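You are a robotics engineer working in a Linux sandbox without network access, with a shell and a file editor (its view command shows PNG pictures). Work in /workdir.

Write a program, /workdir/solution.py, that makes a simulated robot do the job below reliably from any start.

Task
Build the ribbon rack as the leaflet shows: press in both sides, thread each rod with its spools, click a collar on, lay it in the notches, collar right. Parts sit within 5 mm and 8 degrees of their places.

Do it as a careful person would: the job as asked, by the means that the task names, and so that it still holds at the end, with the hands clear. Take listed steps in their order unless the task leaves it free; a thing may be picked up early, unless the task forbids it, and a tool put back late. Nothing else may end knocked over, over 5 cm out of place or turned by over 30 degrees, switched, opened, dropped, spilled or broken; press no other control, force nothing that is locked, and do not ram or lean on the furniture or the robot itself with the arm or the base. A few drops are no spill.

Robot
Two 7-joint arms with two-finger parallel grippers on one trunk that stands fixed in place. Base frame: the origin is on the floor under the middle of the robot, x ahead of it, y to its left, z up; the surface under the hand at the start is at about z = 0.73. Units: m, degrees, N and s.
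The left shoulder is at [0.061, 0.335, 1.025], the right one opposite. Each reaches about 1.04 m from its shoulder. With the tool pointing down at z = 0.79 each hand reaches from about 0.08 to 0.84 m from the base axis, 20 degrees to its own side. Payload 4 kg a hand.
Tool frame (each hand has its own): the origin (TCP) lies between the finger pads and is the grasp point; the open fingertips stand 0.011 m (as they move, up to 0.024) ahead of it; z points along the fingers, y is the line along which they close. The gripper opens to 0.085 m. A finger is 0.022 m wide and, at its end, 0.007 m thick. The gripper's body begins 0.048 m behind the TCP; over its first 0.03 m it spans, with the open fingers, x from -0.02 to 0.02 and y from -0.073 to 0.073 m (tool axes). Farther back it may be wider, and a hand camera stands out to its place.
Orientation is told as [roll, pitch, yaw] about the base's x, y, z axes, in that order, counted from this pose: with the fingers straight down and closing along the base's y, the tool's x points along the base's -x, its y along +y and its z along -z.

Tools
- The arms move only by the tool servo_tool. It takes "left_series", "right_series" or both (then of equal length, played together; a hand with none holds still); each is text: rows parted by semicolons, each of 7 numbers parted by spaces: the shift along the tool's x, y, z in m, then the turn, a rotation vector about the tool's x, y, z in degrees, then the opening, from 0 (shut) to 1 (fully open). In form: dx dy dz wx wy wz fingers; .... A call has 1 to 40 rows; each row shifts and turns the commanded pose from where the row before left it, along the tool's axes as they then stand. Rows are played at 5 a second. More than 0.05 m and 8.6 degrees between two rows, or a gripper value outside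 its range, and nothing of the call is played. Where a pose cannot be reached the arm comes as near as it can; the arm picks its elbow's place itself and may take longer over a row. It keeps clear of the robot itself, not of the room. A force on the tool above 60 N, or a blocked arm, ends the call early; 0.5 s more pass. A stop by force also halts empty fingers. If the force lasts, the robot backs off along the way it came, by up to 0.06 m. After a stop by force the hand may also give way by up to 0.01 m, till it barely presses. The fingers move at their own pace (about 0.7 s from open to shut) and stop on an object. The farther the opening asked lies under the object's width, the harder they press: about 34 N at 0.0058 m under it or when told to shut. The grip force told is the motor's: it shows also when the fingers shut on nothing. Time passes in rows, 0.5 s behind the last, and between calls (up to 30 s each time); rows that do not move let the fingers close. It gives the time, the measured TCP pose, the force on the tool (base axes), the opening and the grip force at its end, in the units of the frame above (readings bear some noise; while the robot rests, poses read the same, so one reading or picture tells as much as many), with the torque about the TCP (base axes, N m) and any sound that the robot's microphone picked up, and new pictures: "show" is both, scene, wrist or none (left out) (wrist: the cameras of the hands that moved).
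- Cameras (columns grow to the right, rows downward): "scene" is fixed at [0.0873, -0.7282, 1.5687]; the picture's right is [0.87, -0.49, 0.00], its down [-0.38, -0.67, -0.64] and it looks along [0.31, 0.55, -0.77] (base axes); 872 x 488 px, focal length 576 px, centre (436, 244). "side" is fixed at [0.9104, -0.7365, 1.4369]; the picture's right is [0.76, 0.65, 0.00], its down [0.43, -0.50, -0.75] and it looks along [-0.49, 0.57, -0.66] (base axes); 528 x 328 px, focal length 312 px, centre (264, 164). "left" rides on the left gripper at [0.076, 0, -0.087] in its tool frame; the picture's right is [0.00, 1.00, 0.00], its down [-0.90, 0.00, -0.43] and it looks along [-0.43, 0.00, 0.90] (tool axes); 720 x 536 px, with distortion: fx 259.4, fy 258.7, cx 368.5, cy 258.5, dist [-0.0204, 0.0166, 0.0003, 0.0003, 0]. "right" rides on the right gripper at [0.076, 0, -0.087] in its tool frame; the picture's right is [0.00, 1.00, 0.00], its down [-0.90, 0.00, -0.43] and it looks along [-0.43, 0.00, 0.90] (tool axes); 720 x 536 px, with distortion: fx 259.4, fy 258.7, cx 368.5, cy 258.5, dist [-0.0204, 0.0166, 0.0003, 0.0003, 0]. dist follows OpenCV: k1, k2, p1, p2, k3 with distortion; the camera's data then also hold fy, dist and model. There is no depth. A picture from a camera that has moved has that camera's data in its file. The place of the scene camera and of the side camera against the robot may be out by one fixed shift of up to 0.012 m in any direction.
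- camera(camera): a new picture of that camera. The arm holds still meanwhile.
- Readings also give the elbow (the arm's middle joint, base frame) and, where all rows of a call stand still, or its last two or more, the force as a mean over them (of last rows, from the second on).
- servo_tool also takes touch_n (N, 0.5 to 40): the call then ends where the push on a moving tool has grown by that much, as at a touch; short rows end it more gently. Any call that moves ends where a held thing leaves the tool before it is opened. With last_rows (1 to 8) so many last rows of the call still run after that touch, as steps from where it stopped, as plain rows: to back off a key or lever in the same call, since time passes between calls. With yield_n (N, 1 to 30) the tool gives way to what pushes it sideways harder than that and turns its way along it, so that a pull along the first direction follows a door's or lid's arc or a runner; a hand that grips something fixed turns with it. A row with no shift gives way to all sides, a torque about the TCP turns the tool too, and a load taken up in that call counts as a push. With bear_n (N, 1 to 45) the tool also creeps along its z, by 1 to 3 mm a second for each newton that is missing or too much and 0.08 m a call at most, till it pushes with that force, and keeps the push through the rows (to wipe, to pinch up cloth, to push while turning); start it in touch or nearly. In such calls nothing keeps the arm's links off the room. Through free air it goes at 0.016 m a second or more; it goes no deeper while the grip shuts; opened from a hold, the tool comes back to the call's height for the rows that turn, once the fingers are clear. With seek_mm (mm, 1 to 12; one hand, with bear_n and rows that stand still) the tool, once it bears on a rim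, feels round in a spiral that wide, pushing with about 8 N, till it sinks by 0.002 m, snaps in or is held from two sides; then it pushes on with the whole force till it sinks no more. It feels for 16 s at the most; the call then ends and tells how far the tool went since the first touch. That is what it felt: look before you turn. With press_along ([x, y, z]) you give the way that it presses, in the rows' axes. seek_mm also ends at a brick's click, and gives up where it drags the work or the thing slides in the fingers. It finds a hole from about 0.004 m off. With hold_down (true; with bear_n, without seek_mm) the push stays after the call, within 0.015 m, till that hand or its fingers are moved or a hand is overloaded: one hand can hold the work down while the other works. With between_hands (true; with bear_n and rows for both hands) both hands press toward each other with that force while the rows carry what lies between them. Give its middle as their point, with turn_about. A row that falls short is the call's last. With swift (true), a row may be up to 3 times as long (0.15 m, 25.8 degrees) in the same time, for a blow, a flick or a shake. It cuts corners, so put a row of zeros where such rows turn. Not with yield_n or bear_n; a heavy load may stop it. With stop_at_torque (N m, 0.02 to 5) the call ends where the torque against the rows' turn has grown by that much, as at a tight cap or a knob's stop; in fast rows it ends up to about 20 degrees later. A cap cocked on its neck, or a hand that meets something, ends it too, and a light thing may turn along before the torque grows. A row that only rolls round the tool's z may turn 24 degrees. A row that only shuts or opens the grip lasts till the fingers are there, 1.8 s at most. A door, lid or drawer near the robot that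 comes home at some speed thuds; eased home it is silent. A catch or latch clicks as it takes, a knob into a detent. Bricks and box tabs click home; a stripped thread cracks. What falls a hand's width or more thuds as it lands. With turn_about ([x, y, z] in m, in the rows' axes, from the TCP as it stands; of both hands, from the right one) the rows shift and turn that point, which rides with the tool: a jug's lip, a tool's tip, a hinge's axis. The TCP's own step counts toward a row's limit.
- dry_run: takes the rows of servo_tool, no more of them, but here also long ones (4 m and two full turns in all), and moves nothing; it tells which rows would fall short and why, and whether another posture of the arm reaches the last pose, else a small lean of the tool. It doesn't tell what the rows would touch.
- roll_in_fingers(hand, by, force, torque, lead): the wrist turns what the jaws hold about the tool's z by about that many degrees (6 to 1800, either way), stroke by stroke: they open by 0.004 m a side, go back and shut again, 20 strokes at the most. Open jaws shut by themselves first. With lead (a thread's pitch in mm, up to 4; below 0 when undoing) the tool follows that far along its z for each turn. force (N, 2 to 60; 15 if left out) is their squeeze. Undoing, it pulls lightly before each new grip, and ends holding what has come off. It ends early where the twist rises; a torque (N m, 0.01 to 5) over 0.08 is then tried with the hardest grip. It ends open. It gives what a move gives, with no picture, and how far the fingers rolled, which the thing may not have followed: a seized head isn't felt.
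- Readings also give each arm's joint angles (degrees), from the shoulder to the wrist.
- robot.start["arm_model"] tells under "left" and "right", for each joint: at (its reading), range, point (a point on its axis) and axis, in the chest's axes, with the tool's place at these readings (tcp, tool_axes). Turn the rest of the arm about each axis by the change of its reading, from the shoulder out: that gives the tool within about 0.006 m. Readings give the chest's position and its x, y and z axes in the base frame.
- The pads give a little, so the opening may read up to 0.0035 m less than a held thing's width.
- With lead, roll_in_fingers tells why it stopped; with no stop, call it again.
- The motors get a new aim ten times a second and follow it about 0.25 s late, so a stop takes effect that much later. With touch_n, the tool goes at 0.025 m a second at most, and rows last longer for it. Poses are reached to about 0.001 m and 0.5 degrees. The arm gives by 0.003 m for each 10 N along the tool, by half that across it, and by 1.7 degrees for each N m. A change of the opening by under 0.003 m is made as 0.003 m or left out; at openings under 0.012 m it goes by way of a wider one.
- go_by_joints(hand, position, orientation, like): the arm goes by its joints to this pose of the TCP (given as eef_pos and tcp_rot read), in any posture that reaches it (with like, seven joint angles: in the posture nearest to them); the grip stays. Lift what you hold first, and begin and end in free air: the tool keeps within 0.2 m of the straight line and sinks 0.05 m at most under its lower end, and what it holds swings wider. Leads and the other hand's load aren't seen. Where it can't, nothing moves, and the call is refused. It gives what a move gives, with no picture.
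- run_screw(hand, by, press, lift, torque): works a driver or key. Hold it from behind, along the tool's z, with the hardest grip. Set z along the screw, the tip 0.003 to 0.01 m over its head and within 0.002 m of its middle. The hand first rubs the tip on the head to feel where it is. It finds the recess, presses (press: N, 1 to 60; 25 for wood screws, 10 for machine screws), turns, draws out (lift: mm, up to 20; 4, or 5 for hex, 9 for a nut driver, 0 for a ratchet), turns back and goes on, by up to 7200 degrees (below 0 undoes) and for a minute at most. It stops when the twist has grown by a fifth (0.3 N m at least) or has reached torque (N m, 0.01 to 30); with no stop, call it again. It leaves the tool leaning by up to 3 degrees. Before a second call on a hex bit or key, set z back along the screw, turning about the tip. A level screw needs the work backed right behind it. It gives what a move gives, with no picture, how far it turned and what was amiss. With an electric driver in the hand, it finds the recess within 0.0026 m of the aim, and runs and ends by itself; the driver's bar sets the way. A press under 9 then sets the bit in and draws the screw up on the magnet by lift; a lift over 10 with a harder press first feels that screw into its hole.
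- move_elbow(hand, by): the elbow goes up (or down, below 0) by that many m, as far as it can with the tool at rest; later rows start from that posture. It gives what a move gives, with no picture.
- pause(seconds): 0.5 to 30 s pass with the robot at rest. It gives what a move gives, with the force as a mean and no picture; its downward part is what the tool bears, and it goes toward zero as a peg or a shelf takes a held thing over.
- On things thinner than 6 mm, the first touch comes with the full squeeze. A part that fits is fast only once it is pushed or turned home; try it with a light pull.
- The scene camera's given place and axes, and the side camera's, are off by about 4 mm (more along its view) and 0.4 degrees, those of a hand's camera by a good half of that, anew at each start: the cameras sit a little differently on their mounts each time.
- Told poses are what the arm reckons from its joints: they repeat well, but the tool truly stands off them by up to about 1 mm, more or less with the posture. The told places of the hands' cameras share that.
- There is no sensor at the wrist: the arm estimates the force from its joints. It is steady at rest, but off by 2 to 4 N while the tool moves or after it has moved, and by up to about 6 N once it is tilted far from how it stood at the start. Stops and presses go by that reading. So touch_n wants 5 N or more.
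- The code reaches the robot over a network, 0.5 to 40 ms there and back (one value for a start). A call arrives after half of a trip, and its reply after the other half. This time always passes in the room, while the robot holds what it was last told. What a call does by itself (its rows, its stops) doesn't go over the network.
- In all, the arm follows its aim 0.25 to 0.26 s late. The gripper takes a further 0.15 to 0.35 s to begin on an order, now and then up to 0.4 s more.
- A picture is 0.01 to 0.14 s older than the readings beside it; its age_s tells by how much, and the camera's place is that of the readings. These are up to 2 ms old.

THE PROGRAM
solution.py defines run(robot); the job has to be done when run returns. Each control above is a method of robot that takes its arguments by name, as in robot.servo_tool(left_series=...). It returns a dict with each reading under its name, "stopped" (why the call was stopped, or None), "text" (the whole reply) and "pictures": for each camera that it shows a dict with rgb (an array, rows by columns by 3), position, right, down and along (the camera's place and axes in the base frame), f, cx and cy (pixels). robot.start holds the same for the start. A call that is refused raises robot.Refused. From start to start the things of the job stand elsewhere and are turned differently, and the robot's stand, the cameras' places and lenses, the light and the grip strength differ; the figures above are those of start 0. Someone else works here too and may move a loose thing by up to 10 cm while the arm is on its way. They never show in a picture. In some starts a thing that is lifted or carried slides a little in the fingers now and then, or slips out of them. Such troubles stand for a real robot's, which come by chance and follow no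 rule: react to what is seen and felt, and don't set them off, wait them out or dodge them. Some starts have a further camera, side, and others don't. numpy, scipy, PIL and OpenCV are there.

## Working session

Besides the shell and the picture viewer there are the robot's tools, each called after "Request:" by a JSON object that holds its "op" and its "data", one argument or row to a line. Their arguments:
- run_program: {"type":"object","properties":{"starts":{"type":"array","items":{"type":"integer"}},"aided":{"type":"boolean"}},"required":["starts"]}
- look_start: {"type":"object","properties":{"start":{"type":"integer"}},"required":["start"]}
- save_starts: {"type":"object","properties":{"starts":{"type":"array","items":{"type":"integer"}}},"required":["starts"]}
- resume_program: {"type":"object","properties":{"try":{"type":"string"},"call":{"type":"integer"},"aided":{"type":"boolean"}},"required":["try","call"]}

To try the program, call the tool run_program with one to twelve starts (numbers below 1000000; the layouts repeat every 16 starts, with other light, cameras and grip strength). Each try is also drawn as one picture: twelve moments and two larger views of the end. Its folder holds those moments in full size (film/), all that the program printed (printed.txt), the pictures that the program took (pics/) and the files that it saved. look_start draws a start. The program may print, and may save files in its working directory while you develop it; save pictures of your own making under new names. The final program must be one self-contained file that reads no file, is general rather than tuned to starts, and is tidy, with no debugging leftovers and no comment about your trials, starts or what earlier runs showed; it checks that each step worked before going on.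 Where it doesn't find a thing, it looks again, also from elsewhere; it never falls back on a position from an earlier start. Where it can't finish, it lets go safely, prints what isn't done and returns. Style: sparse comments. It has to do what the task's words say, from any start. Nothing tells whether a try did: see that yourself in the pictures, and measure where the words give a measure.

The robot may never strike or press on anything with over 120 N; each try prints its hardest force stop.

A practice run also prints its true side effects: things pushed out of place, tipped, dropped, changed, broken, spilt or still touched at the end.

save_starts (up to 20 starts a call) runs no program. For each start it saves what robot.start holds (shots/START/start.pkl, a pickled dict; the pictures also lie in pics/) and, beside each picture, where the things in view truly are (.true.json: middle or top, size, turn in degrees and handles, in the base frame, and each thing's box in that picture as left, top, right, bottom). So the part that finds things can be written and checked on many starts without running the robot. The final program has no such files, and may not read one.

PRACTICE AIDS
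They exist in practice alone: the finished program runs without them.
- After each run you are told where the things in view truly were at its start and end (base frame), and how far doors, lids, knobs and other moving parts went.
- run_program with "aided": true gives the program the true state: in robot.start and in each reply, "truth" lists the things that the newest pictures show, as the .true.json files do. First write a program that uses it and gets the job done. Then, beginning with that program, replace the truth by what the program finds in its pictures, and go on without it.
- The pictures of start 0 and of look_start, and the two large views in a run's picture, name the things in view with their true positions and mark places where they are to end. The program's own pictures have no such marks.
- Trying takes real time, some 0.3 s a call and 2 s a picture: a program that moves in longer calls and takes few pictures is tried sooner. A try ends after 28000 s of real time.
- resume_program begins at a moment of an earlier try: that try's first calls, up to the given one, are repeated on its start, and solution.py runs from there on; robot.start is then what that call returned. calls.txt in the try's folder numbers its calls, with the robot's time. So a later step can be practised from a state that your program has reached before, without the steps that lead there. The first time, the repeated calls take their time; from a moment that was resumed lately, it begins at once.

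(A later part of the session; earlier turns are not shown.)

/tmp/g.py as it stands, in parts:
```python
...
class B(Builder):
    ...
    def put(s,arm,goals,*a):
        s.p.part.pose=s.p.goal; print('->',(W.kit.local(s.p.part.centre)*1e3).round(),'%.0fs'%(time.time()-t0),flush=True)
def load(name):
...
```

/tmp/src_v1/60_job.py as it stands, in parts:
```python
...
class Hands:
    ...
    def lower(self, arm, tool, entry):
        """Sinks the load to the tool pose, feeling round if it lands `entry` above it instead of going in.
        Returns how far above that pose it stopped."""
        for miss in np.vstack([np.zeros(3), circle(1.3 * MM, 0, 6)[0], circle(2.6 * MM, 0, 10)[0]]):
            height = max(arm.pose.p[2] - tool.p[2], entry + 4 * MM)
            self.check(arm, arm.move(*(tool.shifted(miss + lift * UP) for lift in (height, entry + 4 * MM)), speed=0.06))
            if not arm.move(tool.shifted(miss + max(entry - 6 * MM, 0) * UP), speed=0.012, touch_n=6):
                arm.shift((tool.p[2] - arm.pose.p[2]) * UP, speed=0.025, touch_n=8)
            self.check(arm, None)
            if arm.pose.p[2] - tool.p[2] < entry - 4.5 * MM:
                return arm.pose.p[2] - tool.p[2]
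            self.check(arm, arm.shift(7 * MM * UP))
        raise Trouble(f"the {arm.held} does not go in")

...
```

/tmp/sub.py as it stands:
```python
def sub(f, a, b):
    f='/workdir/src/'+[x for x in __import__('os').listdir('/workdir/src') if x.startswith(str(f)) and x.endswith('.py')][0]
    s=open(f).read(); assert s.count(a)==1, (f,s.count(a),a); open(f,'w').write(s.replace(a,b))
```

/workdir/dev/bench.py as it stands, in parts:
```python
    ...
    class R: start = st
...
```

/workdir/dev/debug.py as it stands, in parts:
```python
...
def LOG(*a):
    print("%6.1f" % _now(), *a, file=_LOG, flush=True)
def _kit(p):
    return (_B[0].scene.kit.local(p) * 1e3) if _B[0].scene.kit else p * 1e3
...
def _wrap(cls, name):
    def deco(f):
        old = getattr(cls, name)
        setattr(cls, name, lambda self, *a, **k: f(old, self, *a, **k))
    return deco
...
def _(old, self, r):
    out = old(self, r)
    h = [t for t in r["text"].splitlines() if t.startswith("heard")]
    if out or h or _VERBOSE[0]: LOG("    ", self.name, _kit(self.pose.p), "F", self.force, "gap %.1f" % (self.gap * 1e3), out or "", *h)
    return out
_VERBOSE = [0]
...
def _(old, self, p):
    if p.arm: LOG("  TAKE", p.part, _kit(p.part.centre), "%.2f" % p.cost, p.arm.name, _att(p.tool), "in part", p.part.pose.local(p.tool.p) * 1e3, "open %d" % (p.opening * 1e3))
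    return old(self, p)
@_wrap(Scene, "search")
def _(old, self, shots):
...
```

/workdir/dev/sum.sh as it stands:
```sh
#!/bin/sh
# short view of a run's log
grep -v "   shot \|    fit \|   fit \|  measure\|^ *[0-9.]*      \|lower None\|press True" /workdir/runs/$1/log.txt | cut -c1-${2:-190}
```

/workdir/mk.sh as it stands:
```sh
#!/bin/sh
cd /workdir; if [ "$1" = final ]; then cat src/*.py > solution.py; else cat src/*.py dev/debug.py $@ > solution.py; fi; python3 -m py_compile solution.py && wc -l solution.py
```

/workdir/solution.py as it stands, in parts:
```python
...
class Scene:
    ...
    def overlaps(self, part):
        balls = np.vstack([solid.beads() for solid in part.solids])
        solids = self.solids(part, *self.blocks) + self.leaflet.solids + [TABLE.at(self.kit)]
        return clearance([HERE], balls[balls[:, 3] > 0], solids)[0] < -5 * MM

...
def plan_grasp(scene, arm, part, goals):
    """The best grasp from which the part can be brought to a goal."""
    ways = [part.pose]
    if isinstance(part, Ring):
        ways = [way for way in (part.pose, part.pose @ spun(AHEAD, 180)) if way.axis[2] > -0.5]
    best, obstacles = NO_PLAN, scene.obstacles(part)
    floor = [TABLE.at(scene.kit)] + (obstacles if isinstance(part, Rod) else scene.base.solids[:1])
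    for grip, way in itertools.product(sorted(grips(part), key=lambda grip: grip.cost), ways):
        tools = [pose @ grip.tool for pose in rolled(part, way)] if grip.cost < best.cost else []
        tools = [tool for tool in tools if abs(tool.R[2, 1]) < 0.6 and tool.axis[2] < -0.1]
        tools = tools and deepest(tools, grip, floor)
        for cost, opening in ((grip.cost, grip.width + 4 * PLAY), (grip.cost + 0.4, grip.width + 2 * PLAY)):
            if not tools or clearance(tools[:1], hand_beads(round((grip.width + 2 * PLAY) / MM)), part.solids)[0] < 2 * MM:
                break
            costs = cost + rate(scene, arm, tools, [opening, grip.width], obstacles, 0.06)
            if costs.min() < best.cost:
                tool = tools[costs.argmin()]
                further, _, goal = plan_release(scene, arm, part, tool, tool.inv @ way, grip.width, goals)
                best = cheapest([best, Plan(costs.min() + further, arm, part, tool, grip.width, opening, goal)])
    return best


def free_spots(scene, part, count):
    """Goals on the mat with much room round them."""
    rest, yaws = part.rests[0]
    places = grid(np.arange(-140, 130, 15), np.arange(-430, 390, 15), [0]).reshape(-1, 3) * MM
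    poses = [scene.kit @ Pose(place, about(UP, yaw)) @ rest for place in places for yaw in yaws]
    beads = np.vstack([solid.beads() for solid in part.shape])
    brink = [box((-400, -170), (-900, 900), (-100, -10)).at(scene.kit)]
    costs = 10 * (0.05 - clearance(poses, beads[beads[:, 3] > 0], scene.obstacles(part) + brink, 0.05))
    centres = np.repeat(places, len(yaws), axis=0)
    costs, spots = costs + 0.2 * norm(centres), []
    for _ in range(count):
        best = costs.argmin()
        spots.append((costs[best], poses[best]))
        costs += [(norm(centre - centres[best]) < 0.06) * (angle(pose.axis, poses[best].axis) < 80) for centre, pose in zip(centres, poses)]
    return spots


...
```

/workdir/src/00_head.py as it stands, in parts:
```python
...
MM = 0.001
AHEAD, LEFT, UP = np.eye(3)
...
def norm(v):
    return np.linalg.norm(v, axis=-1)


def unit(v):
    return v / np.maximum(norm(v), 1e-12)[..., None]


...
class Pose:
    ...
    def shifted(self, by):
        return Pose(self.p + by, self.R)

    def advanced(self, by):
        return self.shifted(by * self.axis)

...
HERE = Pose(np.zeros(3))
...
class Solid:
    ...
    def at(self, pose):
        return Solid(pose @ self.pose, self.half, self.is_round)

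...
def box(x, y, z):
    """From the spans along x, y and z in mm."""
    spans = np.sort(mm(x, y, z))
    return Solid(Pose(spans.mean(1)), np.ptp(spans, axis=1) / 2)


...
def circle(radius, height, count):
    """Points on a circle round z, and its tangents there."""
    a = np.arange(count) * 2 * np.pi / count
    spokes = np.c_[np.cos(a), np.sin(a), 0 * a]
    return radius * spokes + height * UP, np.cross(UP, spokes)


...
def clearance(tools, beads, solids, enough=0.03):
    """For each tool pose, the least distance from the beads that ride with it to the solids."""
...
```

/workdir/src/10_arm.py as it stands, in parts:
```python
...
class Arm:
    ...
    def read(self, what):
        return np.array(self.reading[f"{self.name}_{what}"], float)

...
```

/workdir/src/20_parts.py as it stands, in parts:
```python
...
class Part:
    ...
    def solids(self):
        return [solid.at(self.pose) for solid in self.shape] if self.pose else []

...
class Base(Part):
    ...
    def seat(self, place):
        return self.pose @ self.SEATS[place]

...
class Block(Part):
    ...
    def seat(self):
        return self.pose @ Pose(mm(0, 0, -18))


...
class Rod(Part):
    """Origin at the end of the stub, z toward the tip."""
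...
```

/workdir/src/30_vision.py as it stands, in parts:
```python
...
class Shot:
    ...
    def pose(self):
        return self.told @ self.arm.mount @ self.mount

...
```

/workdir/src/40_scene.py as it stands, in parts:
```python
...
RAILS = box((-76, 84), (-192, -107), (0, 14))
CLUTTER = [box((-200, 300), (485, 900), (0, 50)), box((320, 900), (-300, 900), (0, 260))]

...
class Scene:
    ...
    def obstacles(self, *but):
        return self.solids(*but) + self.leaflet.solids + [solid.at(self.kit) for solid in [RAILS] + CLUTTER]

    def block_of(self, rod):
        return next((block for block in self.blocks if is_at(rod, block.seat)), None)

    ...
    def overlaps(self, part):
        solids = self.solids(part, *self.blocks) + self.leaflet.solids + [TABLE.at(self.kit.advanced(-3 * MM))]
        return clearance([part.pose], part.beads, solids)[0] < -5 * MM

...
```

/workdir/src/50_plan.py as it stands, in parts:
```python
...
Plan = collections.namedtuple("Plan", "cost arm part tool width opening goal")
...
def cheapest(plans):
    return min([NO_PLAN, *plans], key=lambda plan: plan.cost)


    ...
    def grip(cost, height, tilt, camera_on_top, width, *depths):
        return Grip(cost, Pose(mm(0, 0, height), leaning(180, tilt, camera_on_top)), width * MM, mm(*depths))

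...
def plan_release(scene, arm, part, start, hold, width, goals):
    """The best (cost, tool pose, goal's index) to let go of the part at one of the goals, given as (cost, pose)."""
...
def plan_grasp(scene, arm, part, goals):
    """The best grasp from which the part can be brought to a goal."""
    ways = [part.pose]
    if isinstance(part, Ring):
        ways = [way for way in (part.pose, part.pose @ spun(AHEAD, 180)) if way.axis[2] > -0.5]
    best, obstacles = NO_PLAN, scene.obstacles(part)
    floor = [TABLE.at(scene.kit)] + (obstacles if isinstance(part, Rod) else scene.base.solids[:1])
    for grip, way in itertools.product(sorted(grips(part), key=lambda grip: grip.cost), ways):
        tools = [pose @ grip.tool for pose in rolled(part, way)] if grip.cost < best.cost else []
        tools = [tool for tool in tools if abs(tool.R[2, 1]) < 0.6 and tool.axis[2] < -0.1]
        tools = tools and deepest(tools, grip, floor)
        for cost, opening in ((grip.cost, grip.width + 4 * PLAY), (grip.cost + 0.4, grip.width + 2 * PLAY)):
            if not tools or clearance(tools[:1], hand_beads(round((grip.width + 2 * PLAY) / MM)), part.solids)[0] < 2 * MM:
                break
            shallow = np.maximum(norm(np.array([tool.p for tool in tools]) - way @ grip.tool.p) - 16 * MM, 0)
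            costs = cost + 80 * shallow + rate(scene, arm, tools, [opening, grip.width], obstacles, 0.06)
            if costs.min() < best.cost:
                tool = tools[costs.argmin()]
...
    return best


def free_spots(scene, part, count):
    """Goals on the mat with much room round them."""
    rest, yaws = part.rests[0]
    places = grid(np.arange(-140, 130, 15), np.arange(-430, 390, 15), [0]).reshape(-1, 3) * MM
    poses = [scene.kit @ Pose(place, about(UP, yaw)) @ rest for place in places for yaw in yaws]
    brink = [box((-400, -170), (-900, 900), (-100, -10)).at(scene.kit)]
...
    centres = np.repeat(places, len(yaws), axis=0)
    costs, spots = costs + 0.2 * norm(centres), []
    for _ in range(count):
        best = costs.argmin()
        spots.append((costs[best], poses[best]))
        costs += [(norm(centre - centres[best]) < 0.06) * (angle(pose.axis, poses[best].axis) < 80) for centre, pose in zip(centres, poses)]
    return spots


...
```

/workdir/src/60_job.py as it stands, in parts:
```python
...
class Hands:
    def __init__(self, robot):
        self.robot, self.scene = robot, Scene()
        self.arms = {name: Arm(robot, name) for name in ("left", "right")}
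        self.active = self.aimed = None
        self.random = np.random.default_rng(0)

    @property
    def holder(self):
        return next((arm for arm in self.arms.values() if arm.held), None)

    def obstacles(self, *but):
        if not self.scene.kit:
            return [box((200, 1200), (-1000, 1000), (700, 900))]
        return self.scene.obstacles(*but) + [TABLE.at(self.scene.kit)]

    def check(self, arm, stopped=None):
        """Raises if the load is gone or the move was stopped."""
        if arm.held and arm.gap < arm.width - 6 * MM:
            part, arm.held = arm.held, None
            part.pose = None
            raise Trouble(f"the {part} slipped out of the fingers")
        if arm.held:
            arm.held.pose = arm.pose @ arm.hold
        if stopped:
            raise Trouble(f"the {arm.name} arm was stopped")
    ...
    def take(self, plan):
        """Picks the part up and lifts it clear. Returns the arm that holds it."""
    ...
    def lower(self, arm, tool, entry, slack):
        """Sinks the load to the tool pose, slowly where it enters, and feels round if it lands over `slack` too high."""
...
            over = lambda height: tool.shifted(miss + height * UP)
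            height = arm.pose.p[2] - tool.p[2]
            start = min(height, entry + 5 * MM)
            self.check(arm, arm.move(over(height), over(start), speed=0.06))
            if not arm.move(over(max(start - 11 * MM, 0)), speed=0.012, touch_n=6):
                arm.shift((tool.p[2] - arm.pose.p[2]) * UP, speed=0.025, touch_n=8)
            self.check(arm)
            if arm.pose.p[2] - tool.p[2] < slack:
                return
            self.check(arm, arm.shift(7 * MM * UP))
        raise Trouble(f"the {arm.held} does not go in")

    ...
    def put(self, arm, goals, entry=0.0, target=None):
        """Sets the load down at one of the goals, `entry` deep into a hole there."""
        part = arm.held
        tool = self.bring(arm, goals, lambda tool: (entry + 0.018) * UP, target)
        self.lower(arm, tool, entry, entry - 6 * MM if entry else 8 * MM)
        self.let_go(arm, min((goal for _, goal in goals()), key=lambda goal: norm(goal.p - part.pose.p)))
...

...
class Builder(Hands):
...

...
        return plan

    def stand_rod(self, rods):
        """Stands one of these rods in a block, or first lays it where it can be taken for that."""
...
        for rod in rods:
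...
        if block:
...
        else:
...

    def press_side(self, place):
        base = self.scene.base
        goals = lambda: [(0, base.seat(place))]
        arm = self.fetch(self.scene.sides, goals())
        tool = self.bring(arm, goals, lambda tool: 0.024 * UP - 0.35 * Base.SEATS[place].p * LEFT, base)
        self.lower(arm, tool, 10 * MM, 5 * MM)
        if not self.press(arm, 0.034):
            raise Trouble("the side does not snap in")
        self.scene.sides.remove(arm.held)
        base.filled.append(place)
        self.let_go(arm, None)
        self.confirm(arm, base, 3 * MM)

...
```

```bash
cd /workdir && export OMP_NUM_THREADS=1 OPENBLAS_NUM_THREADS=1 && python3 - <<'E'
exec(open('/tmp/sub.py').read())
s=open('/workdir/src/60_job.py').read()
a=s.index('    def stand_rod(self, rods):'); b=s.index('    def press_side(self, place):')
s=s[:a]+'''    def plan_standing(self, rod, pose):
        """The best plan to stand the rod in a free block, were it to lie at this pose."""
        scene, true_pose = self.scene, rod.pose
        rod.pose, others = pose, scene.solids(rod, *scene.blocks)
        seats = [block.seat for block in scene.blocks if clearance([block.seat.advanced(0.02)], rod.beads, others)[0] > 2 * MM]
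        plan = self.plan(rod, [(norm(seat.p - pose.p), seat) for seat in seats])
        rod.pose = true_pose
        return plan

    def stand_rod(self, rods):
        """Stands one of these rods in a block, or first lays it where it can be taken for that."""
        scene, plans = self.scene, []
        for rod in rods:
            plan = self.plan_standing(rod, rod.pose)
            if plan.cost > 2.8:
                spots = [(cost + self.plan_standing(rod, pose).cost / 2, pose) for cost, pose in free_spots(scene, rod, 6)]
                plan = cheapest([plan, self.plan(rod, spots)])
            pinned = clearance([rod.pose.shifted(8 * MM * UP)], rod.beads, scene.solids(rod))[0] < -2 * MM
            plans.append(plan._replace(cost=plan.cost + 1.5 * pinned))
        plan = cheapest(plans)
        arm, block = self.take(plan), scene.block_of(Rod(plan.goal))
        if block:
            self.put(arm, lambda: [(0, block.seat)], 18 * MM, block)
        else:
            self.put(arm, lambda: [(0, plan.goal)])

'''+s[b:]
open('/workdir/src/60_job.py','w').write(s)
sub(50,'''                further, _, goal = plan_release(scene, arm, part, tool, tool.inv @ way, grip.width, goals)
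                best = cheapest([best, Plan(costs.min() + further, arm, part, tool, grip.width, opening, goal)])
''','''                further, _, chosen = plan_release(scene, arm, part, tool, tool.inv @ way, grip.width, goals)
                if costs.min() + further < best.cost:
                    best = Plan(costs.min() + further, arm, part, tool, grip.width, opening, goals[chosen][1])
''')
sub(20,'''    @property
    def centre(self):
        return self.pose.p

''','''    @property
    def beads(self):
        """Balls that fill it, in its own frame."""
        beads = np.vstack([solid.beads() for solid in self.shape])
        return beads[beads[:, 3] > 0]

    @property
    def centre(self):
        return self.pose.p

''')
sub(50,'''    beads = np.vstack([solid.beads() for solid in part.shape])
''','')
sub(50,'clearance(poses, beads[beads[:, 3] > 0], scene','clearance(poses, part.beads, scene')
sub(40,'''        balls = np.vstack([solid.beads() for solid in part.solids])
''','')
sub(40,'clearance([HERE], balls[balls[:, 3] > 0], solids)','clearance([part.pose], part.beads, solids)')
sub(60,'''        for miss in np.vstack([np.zeros(3), circle(1.3 * MM, 0, 6)[0], circle(2.6 * MM, 0, 10)[0]]):
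''','''        across = unit(tool.R[:, 1] * [1, 1, 0])
        misses = sorted(itertools.product(range(-4, 5), range(-2, 3)), key=lambda cell: np.hypot(0.55 * cell[0], cell[1]))
        for miss in 1.4 * MM * np.array(misses[:23]) @ [np.cross(across, UP), across]:
''')
E
python3 - <<'E'
s=open('/tmp/g.py').read().replace("s.p.part.pose=goals()[s.p.goal][1]","s.p.part.pose=s.p.goal"); open('/tmp/g.py','w').write(s)
E
python3 /tmp/g.py 016_start54 015_start38 016_start4{3,4,5,6,7} > /tmp/o1 & python3 /tmp/g.py 012_start{0,1,5,7} 015_start3{4,5} 015_start4{0,1,2} > /tmp/o2; wait; cat /tmp/o1 /tmp/o2
```

```text
== 016_start54 0.675 -0.049
   take [-23. 181.  11.] l 2.1 45/35- h48 d17 t69 o19 -> [-106.  135.   77.] 17s
   take [102.  47.  23.] l 2.3 196/18+ h23 d11 t85 o50 -> [115. 380.  12.] 15s
   take [115. 380.  12.] l 0.7 209/40+ h73 d13 t54 o27 -> [ 94. 136.  77.] 1s
== 015_start38 0.674 -0.050
   take [-23. 180.  12.] l 2.1 63/27- h44 d16 t82 o19 -> [-106.  135.   77.] 19s
   take [102.  47.  23.] r 2.7 230/26+ h26 d11 t70 o50 -> [ -50. -400.   12.] 15s
   take [ -50. -400.   12.] r 1.1 270/40+ h73 d13 t54 o27 -> [ 94. 135.  77.] 2s
== 016_start43 0.574 -0.100
   take [ 61. 140.  72.] l 0.1 71/54- h68 d6 t54 o27 -> [ 95. 135.  76.] 0s
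== 016_start44 0.625 -0.150
   take [ 90. 106.  13.] r 2.5 202/7- h19 d11 t100 o50 -> [  40. -385.   12.] 17s
   take [  40. -385.   12.] r 1.3 239/25+ h69 d14 t70 o27 -> [ -6. 136.  77.] 2s
== 016_start45 0.575 -0.099
   take [-64. 118.  72.] l 0.1 242/54- h68 d6 t54 o27 -> [-106.  135.   77.] 0s
== 016_start46 0.475 -0.151
   take [  0. 109.  27.] l 2.5 291/6- h43 d7 t82 o19 -> [-106.  135.   77.] 6s
   take [-29.  69.  26.] r 2.0 320/25+ h124 d12 t54 o27 -> [ 95. 135.  76.] 3s
== 016_start47 0.576 -0.050
   take [-13. 182.  12.] l 1.3 29/28- h47 d14 t70 o27 -> [ -6. 136.  77.] 4s
   take [91. 88. 20.] r 2.0 275/18+ h117 d7 t82 o27 -> [-107.  135.   77.] 2s
== 012_start0 0.525 -0.150
   take [-70. 132.  72.] l 0.1 91/55- h68 d6 t55 o27 -> [-106.  135.   77.] 1s
   take [ 34. 136.  62.] l 0.2 25/23- h80 d6 t54 o27 -> [ 94. 135.  77.] 1s
== 012_start1 0.476 -0.049
   take [-74. 130.  72.] l 0.1 81/54- h80 d6 t54 o27 -> [-107.  135.   77.] 3s
   take [162. 144.  57.] l 0.6 199/14- h56 d6 t54 o27 -> [ 94. 135.  76.] 2s
== 012_start5 0.575 -0.149
   take [ -5. 108.  12.] l 2.2 265/5+ h3 d7 t96 o25 -> [115. 335.  12.] 18s
   take [115. 335.  12.] l 0.7 210/40+ h73 d13 t54 o27 -> [-106.  135.   77.] 2s
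== 012_start7 0.575 0.050
   take [-101.   98.   13.] r 1.3 181/13+ h118 d18 t81 o27 -> [ -6. 135.  77.] 2s
== 015_start34 0.525 0.050
   take [-104.  228.   26.] l 1.4 87/10+ h69 d14 t70 o27 -> [-106.  135.   77.] 29s
   take [ 86. 169.  12.] l 2.2 221/19- h16 d10 t115 o50 -> [ -35. -325.   12.] 23s
   take [ -35. -325.   12.] r 1.3 329/25- h69 d14 t70 o27 -> [ -6. 136.  76.] 3s
== 015_start35 0.475 -0.050
   take [-141.  115.   72.] l 0.1 46/55- h80 d6 t55 o27 -> [-106.  135.   76.] 2s
   take [ -5. 164.  12.] l 1.6 111/18+ h119 d21 t81 o27 -> [ 94. 135.  77.] 2s
== 015_start40 0.575 0.000
   take [-10. 102.  20.] l 2.1 106/21- h19 d14 t99 o50 -> [ 85. 380.  12.] 20s
   take [ 85. 380.  12.] l 0.7 240/40+ h73 d13 t54 o27 -> [-105.  135.   77.] 2s
== 015_start41 0.625 0.051
   take [ 10. 179.  13.] l 1.4 106/27+ h44 d16 t81 o27 -> [-106.  135.   77.] 4s
   take [-114.  239.   13.] l 2.6 61/26+ h69 d15 t70 o19 -> [ 94. 135.  77.] 2s
== 015_start42 0.525 -0.150
   take [-12. 109.  13.] l 1.8 285/11- h3 d7 t96 o25 -> [115. 350.  12.] 18s
   take [115. 350.  12.] l 0.7 209/25+ h69 d14 t70 o27 -> [ 94. 135.  76.] 2s
```

```bash
cd /workdir && export OMP_NUM_THREADS=1 OPENBLAS_NUM_THREADS=1 && python3 - <<'E'
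exec(open('/tmp/sub.py').read())
sub(50,'''    brink = [box((-400, -170), (-900, 900), (-100, -10)).at(scene.kit)]
    costs = 10 * (0.05 - clearance(poses, part.beads, scene.obstacles(part) + brink, 0.05))
''','''    costs = 10 * (0.05 - clearance(poses, part.beads, scene.obstacles(part) + [solid.at(scene.kit) for solid in BRINKS], 0.05))
''')
sub(40,'''CLUTTER = [''','''BRINKS = [box(x, y, (-100, 0)) for x, y in (((-400, -185), (-900, 900)), ((-400, 400), (455, 900)), ((-400, 400), (-900, -455)))]
CLUTTER = [''')
s=open('/workdir/dev/debug.py').read()
s=s.replace('''    return old(self, p)
@_wrap(Scene, "search")''','''    try: return old(self, p)
    except Trouble:
        if p.arm: LOG("  take failed:", _LAST[-6:])
        raise
_LAST = []
@_wrap(Scene, "search")''').replace('''    if out or h or _VERBOSE[0]:''','''    _LAST.append("%s F%s g%.1f" % (_kit(self.pose.p), self.force, self.gap * 1e3))
    if out or h or _VERBOSE[0]:''')
open('/workdir/dev/debug.py','w').write(s)
E
./mk.sh
```

```text
1952 solution.py
```

Request:
{"op": "run_program", "data": {
  "starts": [70,59,60,61,62,63]
}}

```text
start 70: the program ran to its end; ended at 876 s after 524 calls; force stops 0; side effects: none; picture: runs/017_start70/film.png
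truly, at the start (base frame, m): spool rod middle [0.652, 0.13, 0.751], turned -92.0 degrees; red ribbon spool middle [0.664, -0.3, 0.75], turned -90.0 degrees; gold ribbon spool middle [0.664, 0.305, 0.75], turned -90.0 degrees; green ribbon spool middle [0.718, -0.48, 0.75], turned -159.0 degrees; white ribbon spool middle [0.759, 0.22, 0.75], turned -90.0 degrees; spool rod middle [0.669, 0.085, 0.815], turned -90.0 degrees; blue ribbon spool middle [0.579, 0.231, 0.75], turned -66.0 degrees; white ribbon spool middle [0.542, -0.441, 0.75], turned -162.0 degrees; pink ribbon spool middle [0.569, 0.305, 0.75], turned -90.0 degrees; red ribbon spool middle [0.863, 0.249, 0.75], turned -106.0 degrees; spool rod middle [0.777, -0.003, 0.763], turned 0.0 degrees; green ribbon spool middle [0.664, 0.22, 0.75], turned -90.0 degrees; pink ribbon spool middle [0.569, -0.3, 0.75], turned -90.0 degrees; gold ribbon spool middle [0.826, -0.434, 0.75], turned -65.0 degrees; blue ribbon spool middle [0.735, -0.392, 0.75], turned -86.0 degrees; stepped rack side middle [0.679, -0.175, 0.787], turned -90.0 degrees
truly, at the end (base frame, m): spool rod middle [0.741, -0.05, 0.829], turned 0.0 degrees; red ribbon spool middle [0.618, -0.013, 0.796], turned 0.0 degrees; gold ribbon spool middle [0.618, -0.035, 0.796], turned 0.0 degrees; green ribbon spool middle [0.741, -0.014, 0.828], turned 0.0 degrees; white ribbon spool middle [0.679, -0.038, 0.812], turned 0.0 degrees; spool rod middle [0.679, -0.05, 0.813], turned 0.0 degrees; blue ribbon spool middle [0.679, -0.015, 0.812], turned 0.0 degrees; white ribbon spool middle [0.618, -0.08, 0.796], turned -180.0 degrees; pink ribbon spool middle [0.742, -0.037, 0.828], turned 180.0 degrees; red ribbon spool middle [0.679, -0.082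, 0.812], turned 0.0 degrees; spool rod middle [0.618, -0.048, 0.797], turned -180.0 degrees; green ribbon spool middle [0.618, -0.057, 0.796], turned 0.0 degrees; pink ribbon spool middle [0.679, -0.06, 0.812], turned 0.0 degrees; gold ribbon spool middle [0.741, -0.059, 0.828], turned 180.0 degrees; blue ribbon spool middle [0.742, -0.081, 0.828], turned 180.0 degrees; stepped rack side middle [0.679, 0.012, 0.795], turned -90.0 degrees
OK []

start 59: the program ran to its end; ended at 571 s after 309 calls; force stops 0; side effects: none; picture: runs/017_start59/film.png
truly, at the start (base frame, m): spool rod middle [0.469, 0.035, 0.815], turned -90.0 degrees; red ribbon spool middle [0.541, -0.338, 0.75], turned 157.0 degrees; gold ribbon spool middle [0.564, 0.255, 0.75], turned -90.0 degrees; green ribbon spool middle [0.553, -0.447, 0.75], turned -33.0 degrees; white ribbon spool middle [0.659, 0.17, 0.75], turned -90.0 degrees; spool rod middle [0.569, 0.035, 0.815], turned -90.0 degrees; blue ribbon spool middle [0.489, 0.188, 0.75], turned -99.0 degrees; white ribbon spool middle [0.435, -0.516, 0.75], turned 11.0 degrees; pink ribbon spool middle [0.469, 0.255, 0.75], turned -90.0 degrees; red ribbon spool middle [0.71, 0.344, 0.749], turned -159.0 degrees; spool rod middle [0.636, 0.04, 0.811], turned -93.0 degrees; green ribbon spool middle [0.564, 0.17, 0.75], turned -90.0 degrees; pink ribbon spool middle [0.435, -0.409, 0.75], turned 16.0 degrees; gold ribbon spool middle [0.688, -0.448, 0.75], turned 122.0 degrees; blue ribbon spool middle [0.633, -0.355, 0.75], turned -135.0 degrees; stepped rack side middle [0.579, -0.225, 0.787], turned -90.0 degrees
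truly, at the end (base frame, m): spool rod middle [0.469, 0.035, 0.815], turned -90.0 degrees; red ribbon spool middle [0.541, -0.338, 0.75], turned 157.0 degrees; gold ribbon spool middle [0.564, 0.255, 0.75], turned -90.0 degrees; green ribbon spool middle [0.553, -0.447, 0.75], turned -33.0 degrees; white ribbon spool middle [0.659, 0.17, 0.75], turned -90.0 degrees; spool rod middle [0.569, 0.035, 0.815], turned -90.0 degrees; blue ribbon spool middle [0.489, 0.188, 0.75], turned -99.0 degrees; white ribbon spool middle [0.435, -0.516, 0.75], turned 11.0 degrees; pink ribbon spool middle [0.469, 0.255, 0.75], turned -90.0 degrees; red ribbon spool middle [0.71, 0.344, 0.749], turned -159.0 degrees; spool rod middle [0.669, 0.036, 0.815], turned -86.0 degrees; green ribbon spool middle [0.564, 0.17, 0.75], turned -90.0 degrees; pink ribbon spool middle [0.435, -0.409, 0.75], turned 16.0 degrees; gold ribbon spool middle [0.688, -0.448, 0.75], turned 122.0 degrees; blue ribbon spool middle [0.633, -0.355, 0.75], turned -135.0 degrees; stepped rack side middle [0.582, -0.067, 0.762], turned 140.0 degrees
Given up, since not found: side. Still to do: press in the left side, press in the right side, thread the back rod, click its collar on, lay the back rod in its notches, thread the middle rod, click its collar on, lay the middle rod in its notches, thread the front rod, click its collar on, lay the front rod in its notches.
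FAIL ['130:the side slipped out of the fingers', '177:not found: side', '229:not found: side', '280:not found: side', '335:not found: side', '384:not found: side', '432:not found: side', '470:not found: side', '510:not found: side', '558:not found: side']

start 60: the program ran to its end; ended at 832 s after 504 calls; force stops 0; side effects: none; picture: runs/017_start60/film.png
truly, at the start (base frame, m): spool rod middle [0.519, -0.015, 0.815], turned -90.0 degrees; red ribbon spool middle [0.571, -0.406, 0.75], turned -55.0 degrees; gold ribbon spool middle [0.614, 0.205, 0.75], turned -90.0 degrees; green ribbon spool middle [0.596, -0.533, 0.75], turned -47.0 degrees; white ribbon spool middle [0.761, 0.13, 0.75], turned 64.0 degrees; spool rod middle [0.715, -0.044, 0.751], turned -126.0 degrees; blue ribbon spool middle [0.525, 0.166, 0.75], turned 47.0 degrees; white ribbon spool middle [0.51, -0.554, 0.75], turned -178.0 degrees; pink ribbon spool middle [0.499, 0.261, 0.75], turned 59.0 degrees; red ribbon spool middle [0.72, 0.228, 0.75], turned 95.0 degrees; spool rod middle [0.719, -0.015, 0.815], turned -90.0 degrees; green ribbon spool middle [0.614, 0.12, 0.75], turned -90.0 degrees; pink ribbon spool middle [0.452, -0.389, 0.75], turned 92.0 degrees; gold ribbon spool middle [0.712, -0.572, 0.75], turned 5.0 degrees; blue ribbon spool middle [0.709, -0.4, 0.75], turned -90.0 degrees; stepped rack side middle [0.629, -0.275, 0.787], turned -90.0 degrees
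truly, at the end (base frame, m): spool rod middle [0.691, -0.149, 0.829], turned 180.0 degrees; red ribbon spool middle [0.567, -0.112, 0.796], turned 0.0 degrees; gold ribbon spool middle [0.567, -0.135, 0.796], turned 0.0 degrees; green ribbon spool middle [0.691, -0.113, 0.828], turned 0.0 degrees; white ribbon spool middle [0.629, -0.137, 0.812], turned 0.0 degrees; spool rod middle [0.629, -0.15, 0.813], turned 0.0 degrees; blue ribbon spool middle [0.629, -0.114, 0.812], turned 0.0 degrees; white ribbon spool middle [0.567, -0.18, 0.796], turned 0.0 degrees; pink ribbon spool middle [0.691, -0.136, 0.828], turned 0.0 degrees; red ribbon spool middle [0.628, -0.181, 0.812], turned 180.0 degrees; spool rod middle [0.567, -0.148, 0.797], turned 0.0 degrees; green ribbon spool middle [0.567, -0.158, 0.796], turned 0.0 degrees; pink ribbon spool middle [0.629, -0.159, 0.812], turned 180.0 degrees; gold ribbon spool middle [0.691, -0.159, 0.828], turned 0.0 degrees; blue ribbon spool middle [0.691, -0.181, 0.828], turned 180.0 degrees; stepped rack side middle [0.629, -0.088, 0.795], turned -90.0 degrees
OK []

start 61: the program ran to its end; ended at 1230 s after 620 calls; force stops 0; side effects: rr spool03 on the floor; rr collar0 on the floor; rr rod1 on the floor; rr spool10 on the floor; rr spool13 on the floor; rr spool21 on the floor; picture: runs/017_start61/film.png
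truly, at the start (base frame, m): spool rod middle [0.511, 0.018, 0.811], turned 65.0 degrees; red ribbon spool middle [0.564, -0.35, 0.75], turned -90.0 degrees; gold ribbon spool middle [0.564, 0.255, 0.75], turned -90.0 degrees; green ribbon spool middle [0.541, -0.426, 0.75], turned -124.0 degrees; white ribbon spool middle [0.74, 0.197, 0.75], turned -136.0 degrees; spool rod middle [0.569, 0.035, 0.815], turned -90.0 degrees; blue ribbon spool middle [0.469, 0.17, 0.75], turned -90.0 degrees; white ribbon spool middle [0.419, -0.463, 0.75], turned -19.0 degrees; pink ribbon spool middle [0.466, 0.347, 0.748], turned -174.0 degrees; red ribbon spool middle [0.703, 0.331, 0.75], turned -142.0 degrees; spool rod middle [0.669, 0.035, 0.815], turned -90.0 degrees; green ribbon spool middle [0.564, 0.17, 0.75], turned -90.0 degrees; pink ribbon spool middle [0.438, -0.332, 0.75], turned -157.0 degrees; gold ribbon spool middle [0.64, -0.419, 0.75], turned 15.0 degrees; blue ribbon spool middle [0.659, -0.35, 0.75], turned -90.0 degrees; stepped rack side middle [0.579, -0.225, 0.787], turned -90.0 degrees
truly, at the end (base frame, m): spool rod middle [0.642, -0.1, 0.829], turned -180.0 degrees; red ribbon spool middle [0.564, -0.35, 0.75], turned -90.0 degrees; gold ribbon spool middle [0.642, -0.109, 0.828], turned 0.0 degrees; green ribbon spool middle [0.541, -0.426, 0.75], turned -124.0 degrees; white ribbon spool middle [0.207, -0.512, 0.025], turned -80.0 degrees; spool rod middle [0.193, -0.514, 0.024], turned 100.0 degrees; blue ribbon spool middle [0.228, -0.507, 0.025], turned -80.0 degrees; white ribbon spool middle [0.419, -0.463, 0.75], turned -19.0 degrees; pink ribbon spool middle [0.642, -0.087, 0.828], turned 0.0 degrees; red ribbon spool middle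 [0.163, -0.519, 0.025], turned 100.0 degrees; spool rod middle [0.669, 0.035, 0.815], turned -90.0 degrees; green ribbon spool middle [0.642, -0.065, 0.828], turned 0.0 degrees; pink ribbon spool middle [0.184, -0.515, 0.025], turned -80.0 degrees; gold ribbon spool middle [0.64, -0.419, 0.75], turned 15.0 degrees; blue ribbon spool middle [0.643, -0.132, 0.828], turned -180.0 degrees; stepped rack side middle [0.58, -0.039, 0.795], turned -90.0 degrees
Given up, since not found: rod. Still to do: lay the middle rod in its notches, thread the front rod, click its collar on, lay the front rod in its notches.
FAIL ['496:the red spool slipped out of the fingers', '645:the rod slipped out of the fingers', '690:not found: rod', '759:not found: rod', '830:not found: rod', '895:not found: rod', '960:not found: rod', '1015:not found: rod', '1075:not found: rod', '1139:not found: rod', '1200:not found: rod']

start 62: the program ran to its end; ended at 1286 s after 740 calls; force stops 0; side effects: none; picture: runs/017_start62/film.png
truly, at the start (base frame, m): spool rod middle [0.446, -0.081, 0.765], turned -138.0 degrees; red ribbon spool middle [0.464, -0.4, 0.75], turned -90.0 degrees; gold ribbon spool middle [0.461, 0.229, 0.75], turned 10.0 degrees; green ribbon spool middle [0.445, -0.561, 0.75], turned 136.0 degrees; white ribbon spool middle [0.668, 0.126, 0.75], turned -178.0 degrees; spool rod middle [0.469, -0.015, 0.815], turned -91.0 degrees; blue ribbon spool middle [0.369, 0.12, 0.75], turned -90.0 degrees; white ribbon spool middle [0.298, -0.474, 0.75], turned -117.0 degrees; pink ribbon spool middle [0.369, 0.205, 0.75], turned -90.0 degrees; red ribbon spool middle [0.565, 0.28, 0.75], turned -123.0 degrees; spool rod middle [0.475, -0.041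, 0.766], turned -40.0 degrees; green ribbon spool middle [0.464, 0.12, 0.75], turned -90.0 degrees; pink ribbon spool middle [0.355, -0.386, 0.75], turned -69.0 degrees; gold ribbon spool middle [0.558, -0.57, 0.75], turned -178.0 degrees; blue ribbon spool middle [0.581, -0.393, 0.75], turned -75.0 degrees; stepped rack side middle [0.479, -0.275, 0.787], turned -90.0 degrees
truly, at the end (base frame, m): spool rod middle [0.569, -0.015, 0.815], turned -124.0 degrees; red ribbon spool middle [0.569, -0.016, 0.78], turned -90.0 degrees; gold ribbon spool middle [0.569, -0.016, 0.802], turned 30.0 degrees; green ribbon spool middle [0.57, -0.016, 0.823], turned -172.0 degrees; white ribbon spool middle [0.48, -0.137, 0.812], turned -179.0 degrees; spool rod middle [0.48, -0.149, 0.813], turned 0.0 degrees; blue ribbon spool middle [0.542, -0.182, 0.828], turned 0.0 degrees; white ribbon spool middle [0.569, -0.016, 0.845], turned -31.0 degrees; pink ribbon spool middle [0.542, -0.138, 0.828], turned 0.0 degrees; red ribbon spool middle [0.48, -0.181, 0.812], turned 0.0 degrees; spool rod middle [0.542, -0.15, 0.829], turned 0.0 degrees; green ribbon spool middle [0.542, -0.114, 0.828], turned 0.0 degrees; pink ribbon spool middle [0.48, -0.159, 0.812], turned 0.0 degrees; gold ribbon spool middle [0.542, -0.16, 0.828], turned 0.0 degrees; blue ribbon spool middle [0.479, -0.114, 0.812], turned 0.0 degrees; stepped rack side middle [0.48, -0.088, 0.795], turned -90.0 degrees
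Given up, since the right arm was stopped. Still to do: lay the front rod in its notches.
FAIL ['298:the side slipped out of the fingers', '903:the right arm was stopped', '1026:there is no room to take the next part', '1073:there is no room to take the next part', '1127:there is no room to take the next part', '1177:there is no room to take the next part', '1217:there is no room to take the next part', '1276:there is no room to take the next part', '1281:the right arm was stopped', '1282:the right arm was stopped', '1283:the right arm was stopped', '1284:the right arm was stopped']

start 63: the program ran to its end; ended at 983 s after 586 calls; force stops 0; side effects: none; picture: runs/017_start63/film.png
truly, at the start (base frame, m): spool rod middle [0.562, 0.132, 0.751], turned -84.0 degrees; red ribbon spool middle [0.563, -0.292, 0.75], turned -6.0 degrees; gold ribbon spool middle [0.564, 0.305, 0.75], turned -90.0 degrees; green ribbon spool middle [0.593, -0.467, 0.75], turned 104.0 degrees; white ribbon spool middle [0.736, 0.225, 0.75], turned -89.0 degrees; spool rod middle [0.666, 0.038, 0.759], turned 75.0 degrees; blue ribbon spool middle [0.469, 0.22, 0.75], turned -90.0 degrees; white ribbon spool middle [0.505, -0.458, 0.75], turned 84.0 degrees; pink ribbon spool middle [0.436, 0.293, 0.75], turned 34.0 degrees; red ribbon spool middle [0.707, 0.319, 0.75], turned 1.0 degrees; spool rod middle [0.669, 0.085, 0.815], turned -90.0 degrees; green ribbon spool middle [0.55, 0.231, 0.75], turned 8.0 degrees; pink ribbon spool middle [0.457, -0.356, 0.75], turned -30.0 degrees; gold ribbon spool middle [0.706, -0.464, 0.75], turned 153.0 degrees; blue ribbon spool middle [0.726, -0.314, 0.75], turned 178.0 degrees; stepped rack side middle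 [0.579, -0.175, 0.787], turned -90.0 degrees
truly, at the end (base frame, m): spool rod middle [0.58, -0.05, 0.813], turned 180.0 degrees; red ribbon spool middle [0.517, -0.013, 0.796], turned 0.0 degrees; gold ribbon spool middle [0.517, -0.036, 0.796], turned 0.0 degrees; green ribbon spool middle [0.641, -0.014, 0.828], turned 0.0 degrees; white ribbon spool middle [0.58, -0.037, 0.812], turned 0.0 degrees; spool rod middle [0.641, -0.05, 0.829], turned 0.0 degrees; blue ribbon spool middle [0.58, -0.014, 0.812], turned 0.0 degrees; white ribbon spool middle [0.517, -0.08, 0.796], turned 180.0 degrees; pink ribbon spool middle [0.641, -0.037, 0.828], turned 180.0 degrees; red ribbon spool middle [0.58, -0.081, 0.812], turned 0.0 degrees; spool rod middle [0.517, -0.048, 0.797], turned 0.0 degrees; green ribbon spool middle [0.517, -0.058, 0.796], turned 0.0 degrees; pink ribbon spool middle [0.579, -0.059, 0.812], turned 0.0 degrees; gold ribbon spool middle [0.641, -0.059, 0.828], turned 0.0 degrees; blue ribbon spool middle [0.64, -0.082, 0.828], turned 0.0 degrees; stepped rack side middle [0.579, 0.012, 0.795], turned -90.0 degrees
OK ['207:the side slipped out of the fingers', '805:the white spool slipped out of the fingers']
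```

```bash
cd /workdir; dev/sum.sh 017_start59 260 | head -12; echo ......; grep -n -B14 "TROUBLE" runs/017_start59/log.txt | head -24 | cut -c1-260; echo ==== 61; grep -B9 "TROUBLE .*slipped" runs/017_start61/log.txt | cut -c1-420; echo ==== 62;  grep -B7 "TROUBLE .*slipped" runs/017_start62/log.txt | cut -c1-420; grep -B12 -A12 " 903.*TROUBLE" runs/017_start62/log.txt | cut -c1-420; echo === 63;  grep -B7 "TROUBLE .*slipped" runs/017_start63/log.txt | cut -c1-420
```

```text
   0.0 SURVEY
  61.0   search missing | rods (array([ -6.1, 134.9,   4.1]), array([ -6.4, 134.7, 149.1])) (array([-105.9,  134.9,    4.2]), array([-106.3,  135.2,  149.2])) (array([ 60.8, 139.7,   0.1]), array([ 60.6, 139.7, 145.1]))
  61.0 STAND_ROD 1
  61.0 PLAN_STANDING rod <<run_path>.Pose object at 0x7f6ac372e990>
  61.0   TAKE rod [ 60.9 139.9  71.9] 0.11 left az69 tilt54 cam-0.8 in part [ 2.7  6.  68.6] open 27
 112.3 PRESS_SIDE left
 112.3   TAKE side [   4.1 -125.2   48.1] 1.29 right az135 tilt0 cam+0.0 in part [22. -0. 76.] open 18
 130.7 TROUBLE press_side the side slipped out of the fingers
 130.7 LOOK_AGAIN
 177.3   review 0/0 0/0 0/0 0/0 0/0 0/0 0/0 0/0 71/956 74/745 75/658 75/691 68/684 89/433 91/418 87/415 90/608 83/423 84/516 92/563 84/256 82/613 79/407 83/222 71/499 80/331 79/311 78/310 lost
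 177.3   search side None
 177.3 TROUBLE look_again not found: side
......
18- 101.8   shot 11 left bias [ 0.8 -1.6 -0.7] j [ -4.  68.   3.  51. -58.  81. -60.]
19- 101.8   fit block 59/44 moved [ 0.1 -0.9  0.2] tilt 0.0
20- 101.8   measure az77 tilt54 cam-0.8 hold [-0.7 -0.   0.6] [-0.   0.1  0. ] gap 11.2 supports 19/89 32/62 22/107 32/62 25/99 32/63 59/44
21- 105.3      left [ 96.8 141.2  93.7] F [-3.1 -1.6  0.1] gap 11.2 
22- 107.4      left [ 96.3 141.2  83.7] F [-3.2 -1.5 -0.4] gap 11.2 
23- 109.1      left [ 95.9 141.2  71.6] F [-3.4 -1.3 -0.7] gap 11.2 
24- 109.1   lower None
25- 112.3   shot 12 left bias [ 1.  -1.1 -0.7] j [ -4.  68.   2.  50. -57.  82. -61.]
26- 112.3   fit rod 84/112 moved [-0.4  1.1  0.2] tilt 0.0
27- 112.3 PRESS_SIDE left
28- 112.3   TAKE side [   4.1 -125.2   48.1] 1.29 right az135 tilt0 cam+0.0 in part [22. -0. 76.] open 18
29- 120.7   shot 13 right bias [-0.3  1.1 -0.6] j [ 6. 42. -9. 78. -7. 60. 16.]
30- 120.7   fit side 83/129 moved [-0.1  1.2 -0.1] tilt 0.0
31- 130.7      right [ 25.3  39.9 107.4] F [-1.6  0.   0.2] gap 0.0 stopped in row 7 (right hand): the held thing left the tool; the commanded pose is now the measured one
32: 130.7 TROUBLE press_side the side slipped out of the fingers
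33- 130.7 LOOK_AGAIN
34- 133.9   shot 14 right bias [-0.4  0.8 -0.7] j [-14.  38. -14.  65. -10.  85. -31.]
35- 137.8   shot 15 right bias [-0.1  0.7 -0.7] j [ -53.   21.  -49.  105.   -5.   48. -126.]
36- 141.0   shot 16 right bias [ 0.4  0.5 -0.6] j [  11.   29.  -51.   94.  -47.   56. -117.]
37- 150.4   shot 17 right bias [ 0.5  1.2 -0.4] j [ 20.  46.   3.  49.  24.  85. 120.]
38- 160.6   shot 18 left bias [ 1.  -1.  -0.3] j [ -6.  21. -33.  99.  28.  49. 129.]
39- 170.0   shot 19 left bias [ 0.9 -0.6 -0.8] j [ -31.   38.   35.   70.  -20.   79. -118.]
40- 172.2   shot 20 left bias [ 0.9 -1.  -0.6] j [ -12.   42.   25.   64.  -46.   90. -119.]
41- 177.3   shot 21 left bias [ 1.4 -0.7 -0.8] j [-20.  46.   5.  46. -13.  93.  -2.]
==== 61
 476.0      left [ -8.5 138.9 100.6] F [ 0.4 -0.4  3.6] gap 49.7 
 476.0   lower None
 479.7   shot 46 left bias [-1.5 -0.3 -0.6] j [  9.  40. -33.  93. -24.  36.  83.]
 479.7   fit rod 92/47 moved [-0.5 -0.6 -0.1] tilt 0.0
 479.7 THREAD rod
 479.7   TAKE red spool [127.6 432.4  10.1] 0.27 left az260 tilt38 cam+0.6 in part [-0.7 -4.2 12.5] open 66
 486.0   shot 47 left bias [-1.1 -0.7 -0.1] j [-37.  68.  49.  62.  -7.  63. -89.]
 486.0   fit red spool 86/105 moved [-0.8 -1.7  0.3] tilt 0.0
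 496.9      left [  8.8 192.6 179.2] F [ 0.4 -1.2  2.2] gap 42.3 stopped in row 9 (left hand): the held thing left the tool; the commanded pose is now the measured one heard: thud
 496.9 TROUBLE thread the red spool slipped out of the fingers
--
 621.0      right [ -4.3 134.7 154.4] F [-2.1  1.4  5.8] gap 15.2 
 622.1      right [ -4.6 134.7 154.4] F [-1.3  1.5  3.4] gap 14.7 
 622.1   press True
 623.6 LAY rod
 623.6   TAKE rod [ -5.1 134.7  75.8] 1.79 left az72 tilt70 cam-0.9 in part [ 3.5 10.7 74.1] open 66
 633.5   shot 63 left bias [-1.4 -0.7 -0. ] j [ -6.  66.  11.  69. -72.  94. -41.]
 633.5   fit rod 62/270 moved [-2.5  0.8  0.2] tilt 0.0
 641.5   dry: left hand would fall short: row 5, 6, 7, 8, 9, 10, 11, 12, 13, 14, 15, 16, 17 (row 5: joint 6 at its end (1 is at the shoulder); short by 0.02 m and 16.0 degrees; another posture of the arm reaches the last pose) of 17
 645.0      left [-97.5 144.4 127.5] F [ 0.9 -2.7  1.1] gap 22.1 stopped in row 15 (left hand): the held thing left the tool; the commanded pose is now the measured one
 645.0 TROUBLE lay the rod slipped out of the fingers
==== 62
 286.9   fit base 90/219 moved [0.5 0.7 0.2] tilt 0.1
 286.9 PRESS_SIDE right
 286.9   TAKE side [   4.2 -175.2   48.5] 0.02 right az28 tilt0 cam-0.0 in part [22.  0. 76.] open 26
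 290.7   shot 19 right bias [-0.4 -0.8 -0.3] j [  6.  29.   8. 102.   5.  49.  -5.]
 290.7   fit side 85/125 moved [-0.1 -0.2 -0. ] tilt 0.0
 298.4      right [  25.7 -175.4  126.2] F [ 0.2 -3.4  1.2] gap 0.0 stopped in row 7 (right hand): the held thing left the tool; the commanded pose is now the measured one
 298.4   take failed: ['[ 27.2  60.9 147. ] F[-0.6 -0.3  0.8] g18.4', '[  26.2 -174.6  134. ] F[-0.6 -1.   2.4] g50.5', '[  26.4 -175.5  106.8] F[-0.5 -3.3  4.5] g26.5', '[  25.7 -175.1   75.6] F[-2.  -1.8  3.7] g26.5', '[  25.7 -175.1   75.8] F[-1.4 -2.3  3.7] g10.0', '[  25.7 -175.4  126.2] F[ 0.2 -3.4  1.2] g0.0']
 298.4 TROUBLE press_side the side slipped out of the fingers
 877.0   lower None
 880.7   shot 75 right bias [-0.1 -1.  -0.8] j [  10.   48.   -5.   70.   36.   72. -111.]
 880.7   fit rod 88/47 moved [ 0.4  0.  -0.2] tilt 0.0
 880.7 THREAD rod
 880.7   TAKE white spool [-177.2 -324.4   11. ] 1.97 right az200 tilt69 cam+0.9 in part [-3.5 -1.3  8.4] open 66
 893.2   shot 76 right bias [-0.4 -0.8 -0.8] j [-67.  73.  41. 142.  71. 100. 143.]
 893.2   fit white spool 89/69 moved [0.  0.1 0.1] tilt 0.0
 901.2   dry: right hand would fall short: row 5, 6, 7, 8, 9, 10, 11, 12, 13, 14, 15, 16, 17, 18 (row 5: joint 6, 7 at its end (1 is at the shoulder); short by 0.005 m and 2.0 degrees; another posture of the arm reaches the last pose) of 18
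 901.2   dry: right hand would fall short: row 9, 10, 11, 12, 13, 14, 15, 16, 17 (row 9: joint 6, 7 at its end (1 is at the shoulder); short by 0.018 m and 16.0 degrees; another posture of the arm reaches the last pose) of 17
 901.2   dry: right hand would fall short: row 4, 5, 6, 7, 8, 9 (row 4: the arm would meet the robot's body; short by 0.02 m and 8.0 degrees; another posture of the arm reaches the last pose) of 18
 903.9   SWING right [-44.  37.  81. 141.  48. 118. 176.] [ 64.  57.   0.  51. -63. 105. 115.]
 903.9   swing: it found no way there; nothing moved
 903.9 TROUBLE thread the right arm was stopped
 903.9 THREAD rod
 917.9   shot 77 right bias [ 0.3 -1.1 -0.9] j [  -8.   65.  -16.   62.   50.   87. -127.]
 917.9   fit rod 0/0 moved [0. 0. 0.] tilt 0.0
 917.9   measure az289 tilt70 cam+0.9 hold [ 0.1 -0.   0.4] [-0.   0.6 -0. ] gap 49.7 supports 96/81 96/81 96/81 52/93 22/83 47/96 0/0
 920.6      right [ 95.1 131.  173.6] F [-1.4 -2.   0.5] gap 49.7 
 922.7      right [ 95.8 131.7 162.3] F [-2.2  0.1  0.8] gap 49.7 
 925.2      right [ 95.3 131.2 128.3] F [-1.3  0.3  1.3] gap 49.7 
 925.2   lower None
 928.5   shot 78 right bias [-0.2 -0.9 -0.7] j [  -4.   62.  -16.   68.   53.   82. -128.]
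 928.5   fit rod 83/46 moved [ 0.1 -2.3 -0.1] tilt 0.0
 928.5 LOOK_AGAIN
 932.3   shot 79 right bias [ 0.3 -1.2 -0.3] j [ -11.   38.   13.   67.    6.   90. -112.]
=== 63
 195.7   fit base 86/222 moved [ 0.2  0.5 -0.1] tilt 0.1
 195.7 PRESS_SIDE right
 195.7   TAKE side [   4.2 -174.9   46.7] 0.02 right az95 tilt0 cam+0.0 in part [22. -0. 76.] open 26
 199.6   shot 19 right bias [-1.1 -0.1 -0.3] j [  2.  43. -16.  78. -12.  61.  20.]
 199.6   fit side 82/122 moved [-1.1  0.2 -0. ] tilt 0.0
 207.4      right [  25.5 -174.2  125. ] F [ 0.8  0.5 -1.2] gap 0.0 stopped in row 8 (right hand): the held thing left the tool; the commanded pose is now the measured one
 207.4   take failed: ['[ 24.7  62.2 158.8] F[ 1.   0.8 -1.1] g18.4', '[  27.3 -174.2  132.8] F[-1.   2.   0.2] g50.4', '[  25.  -175.2  104.3] F[-0.2  1.3  1.3] g26.4', '[  24.8 -174.5   74.3] F[0.4 0.8 1.3] g26.4', '[  24.8 -174.5   74.4] F[0.  0.7 1.6] g10.0', '[  25.5 -174.2  125. ] F[ 0.8  0.5 -1.2] g0.0']
 207.4 TROUBLE press_side the side slipped out of the fingers
--
 789.6   shot 77 right bias [-0.6 -0.2 -0.7] j [  24.   56.   11.   52. -131.  -68.   91.]
 789.6   fit rod 94/47 moved [ 0.1  1.4 -0.4] tilt 0.0
 789.6 THREAD rod
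 789.6   TAKE white spool [ -70.  -408.4    9.3] 0.54 right az250 tilt37 cam+0.6 in part [-1.7 -4.6 13.3] open 66
 794.0   shot 78 right bias [-0.3 -0.2 -0.6] j [ -29.   46.   17.   98. -128.  -67.   33.]
 794.0   fit white spool 95/105 moved [ 1.2 -0.5 -0.2] tilt 0.0
 805.1      right [  21.3 -142.   141.8] F [ 0.9  0.5 -0.4] gap 41.6 stopped in row 9 (right hand): the held thing left the tool; the commanded pose is now the measured one heard: thud
 805.1 TROUBLE thread the white spool slipped out of the fingers
```

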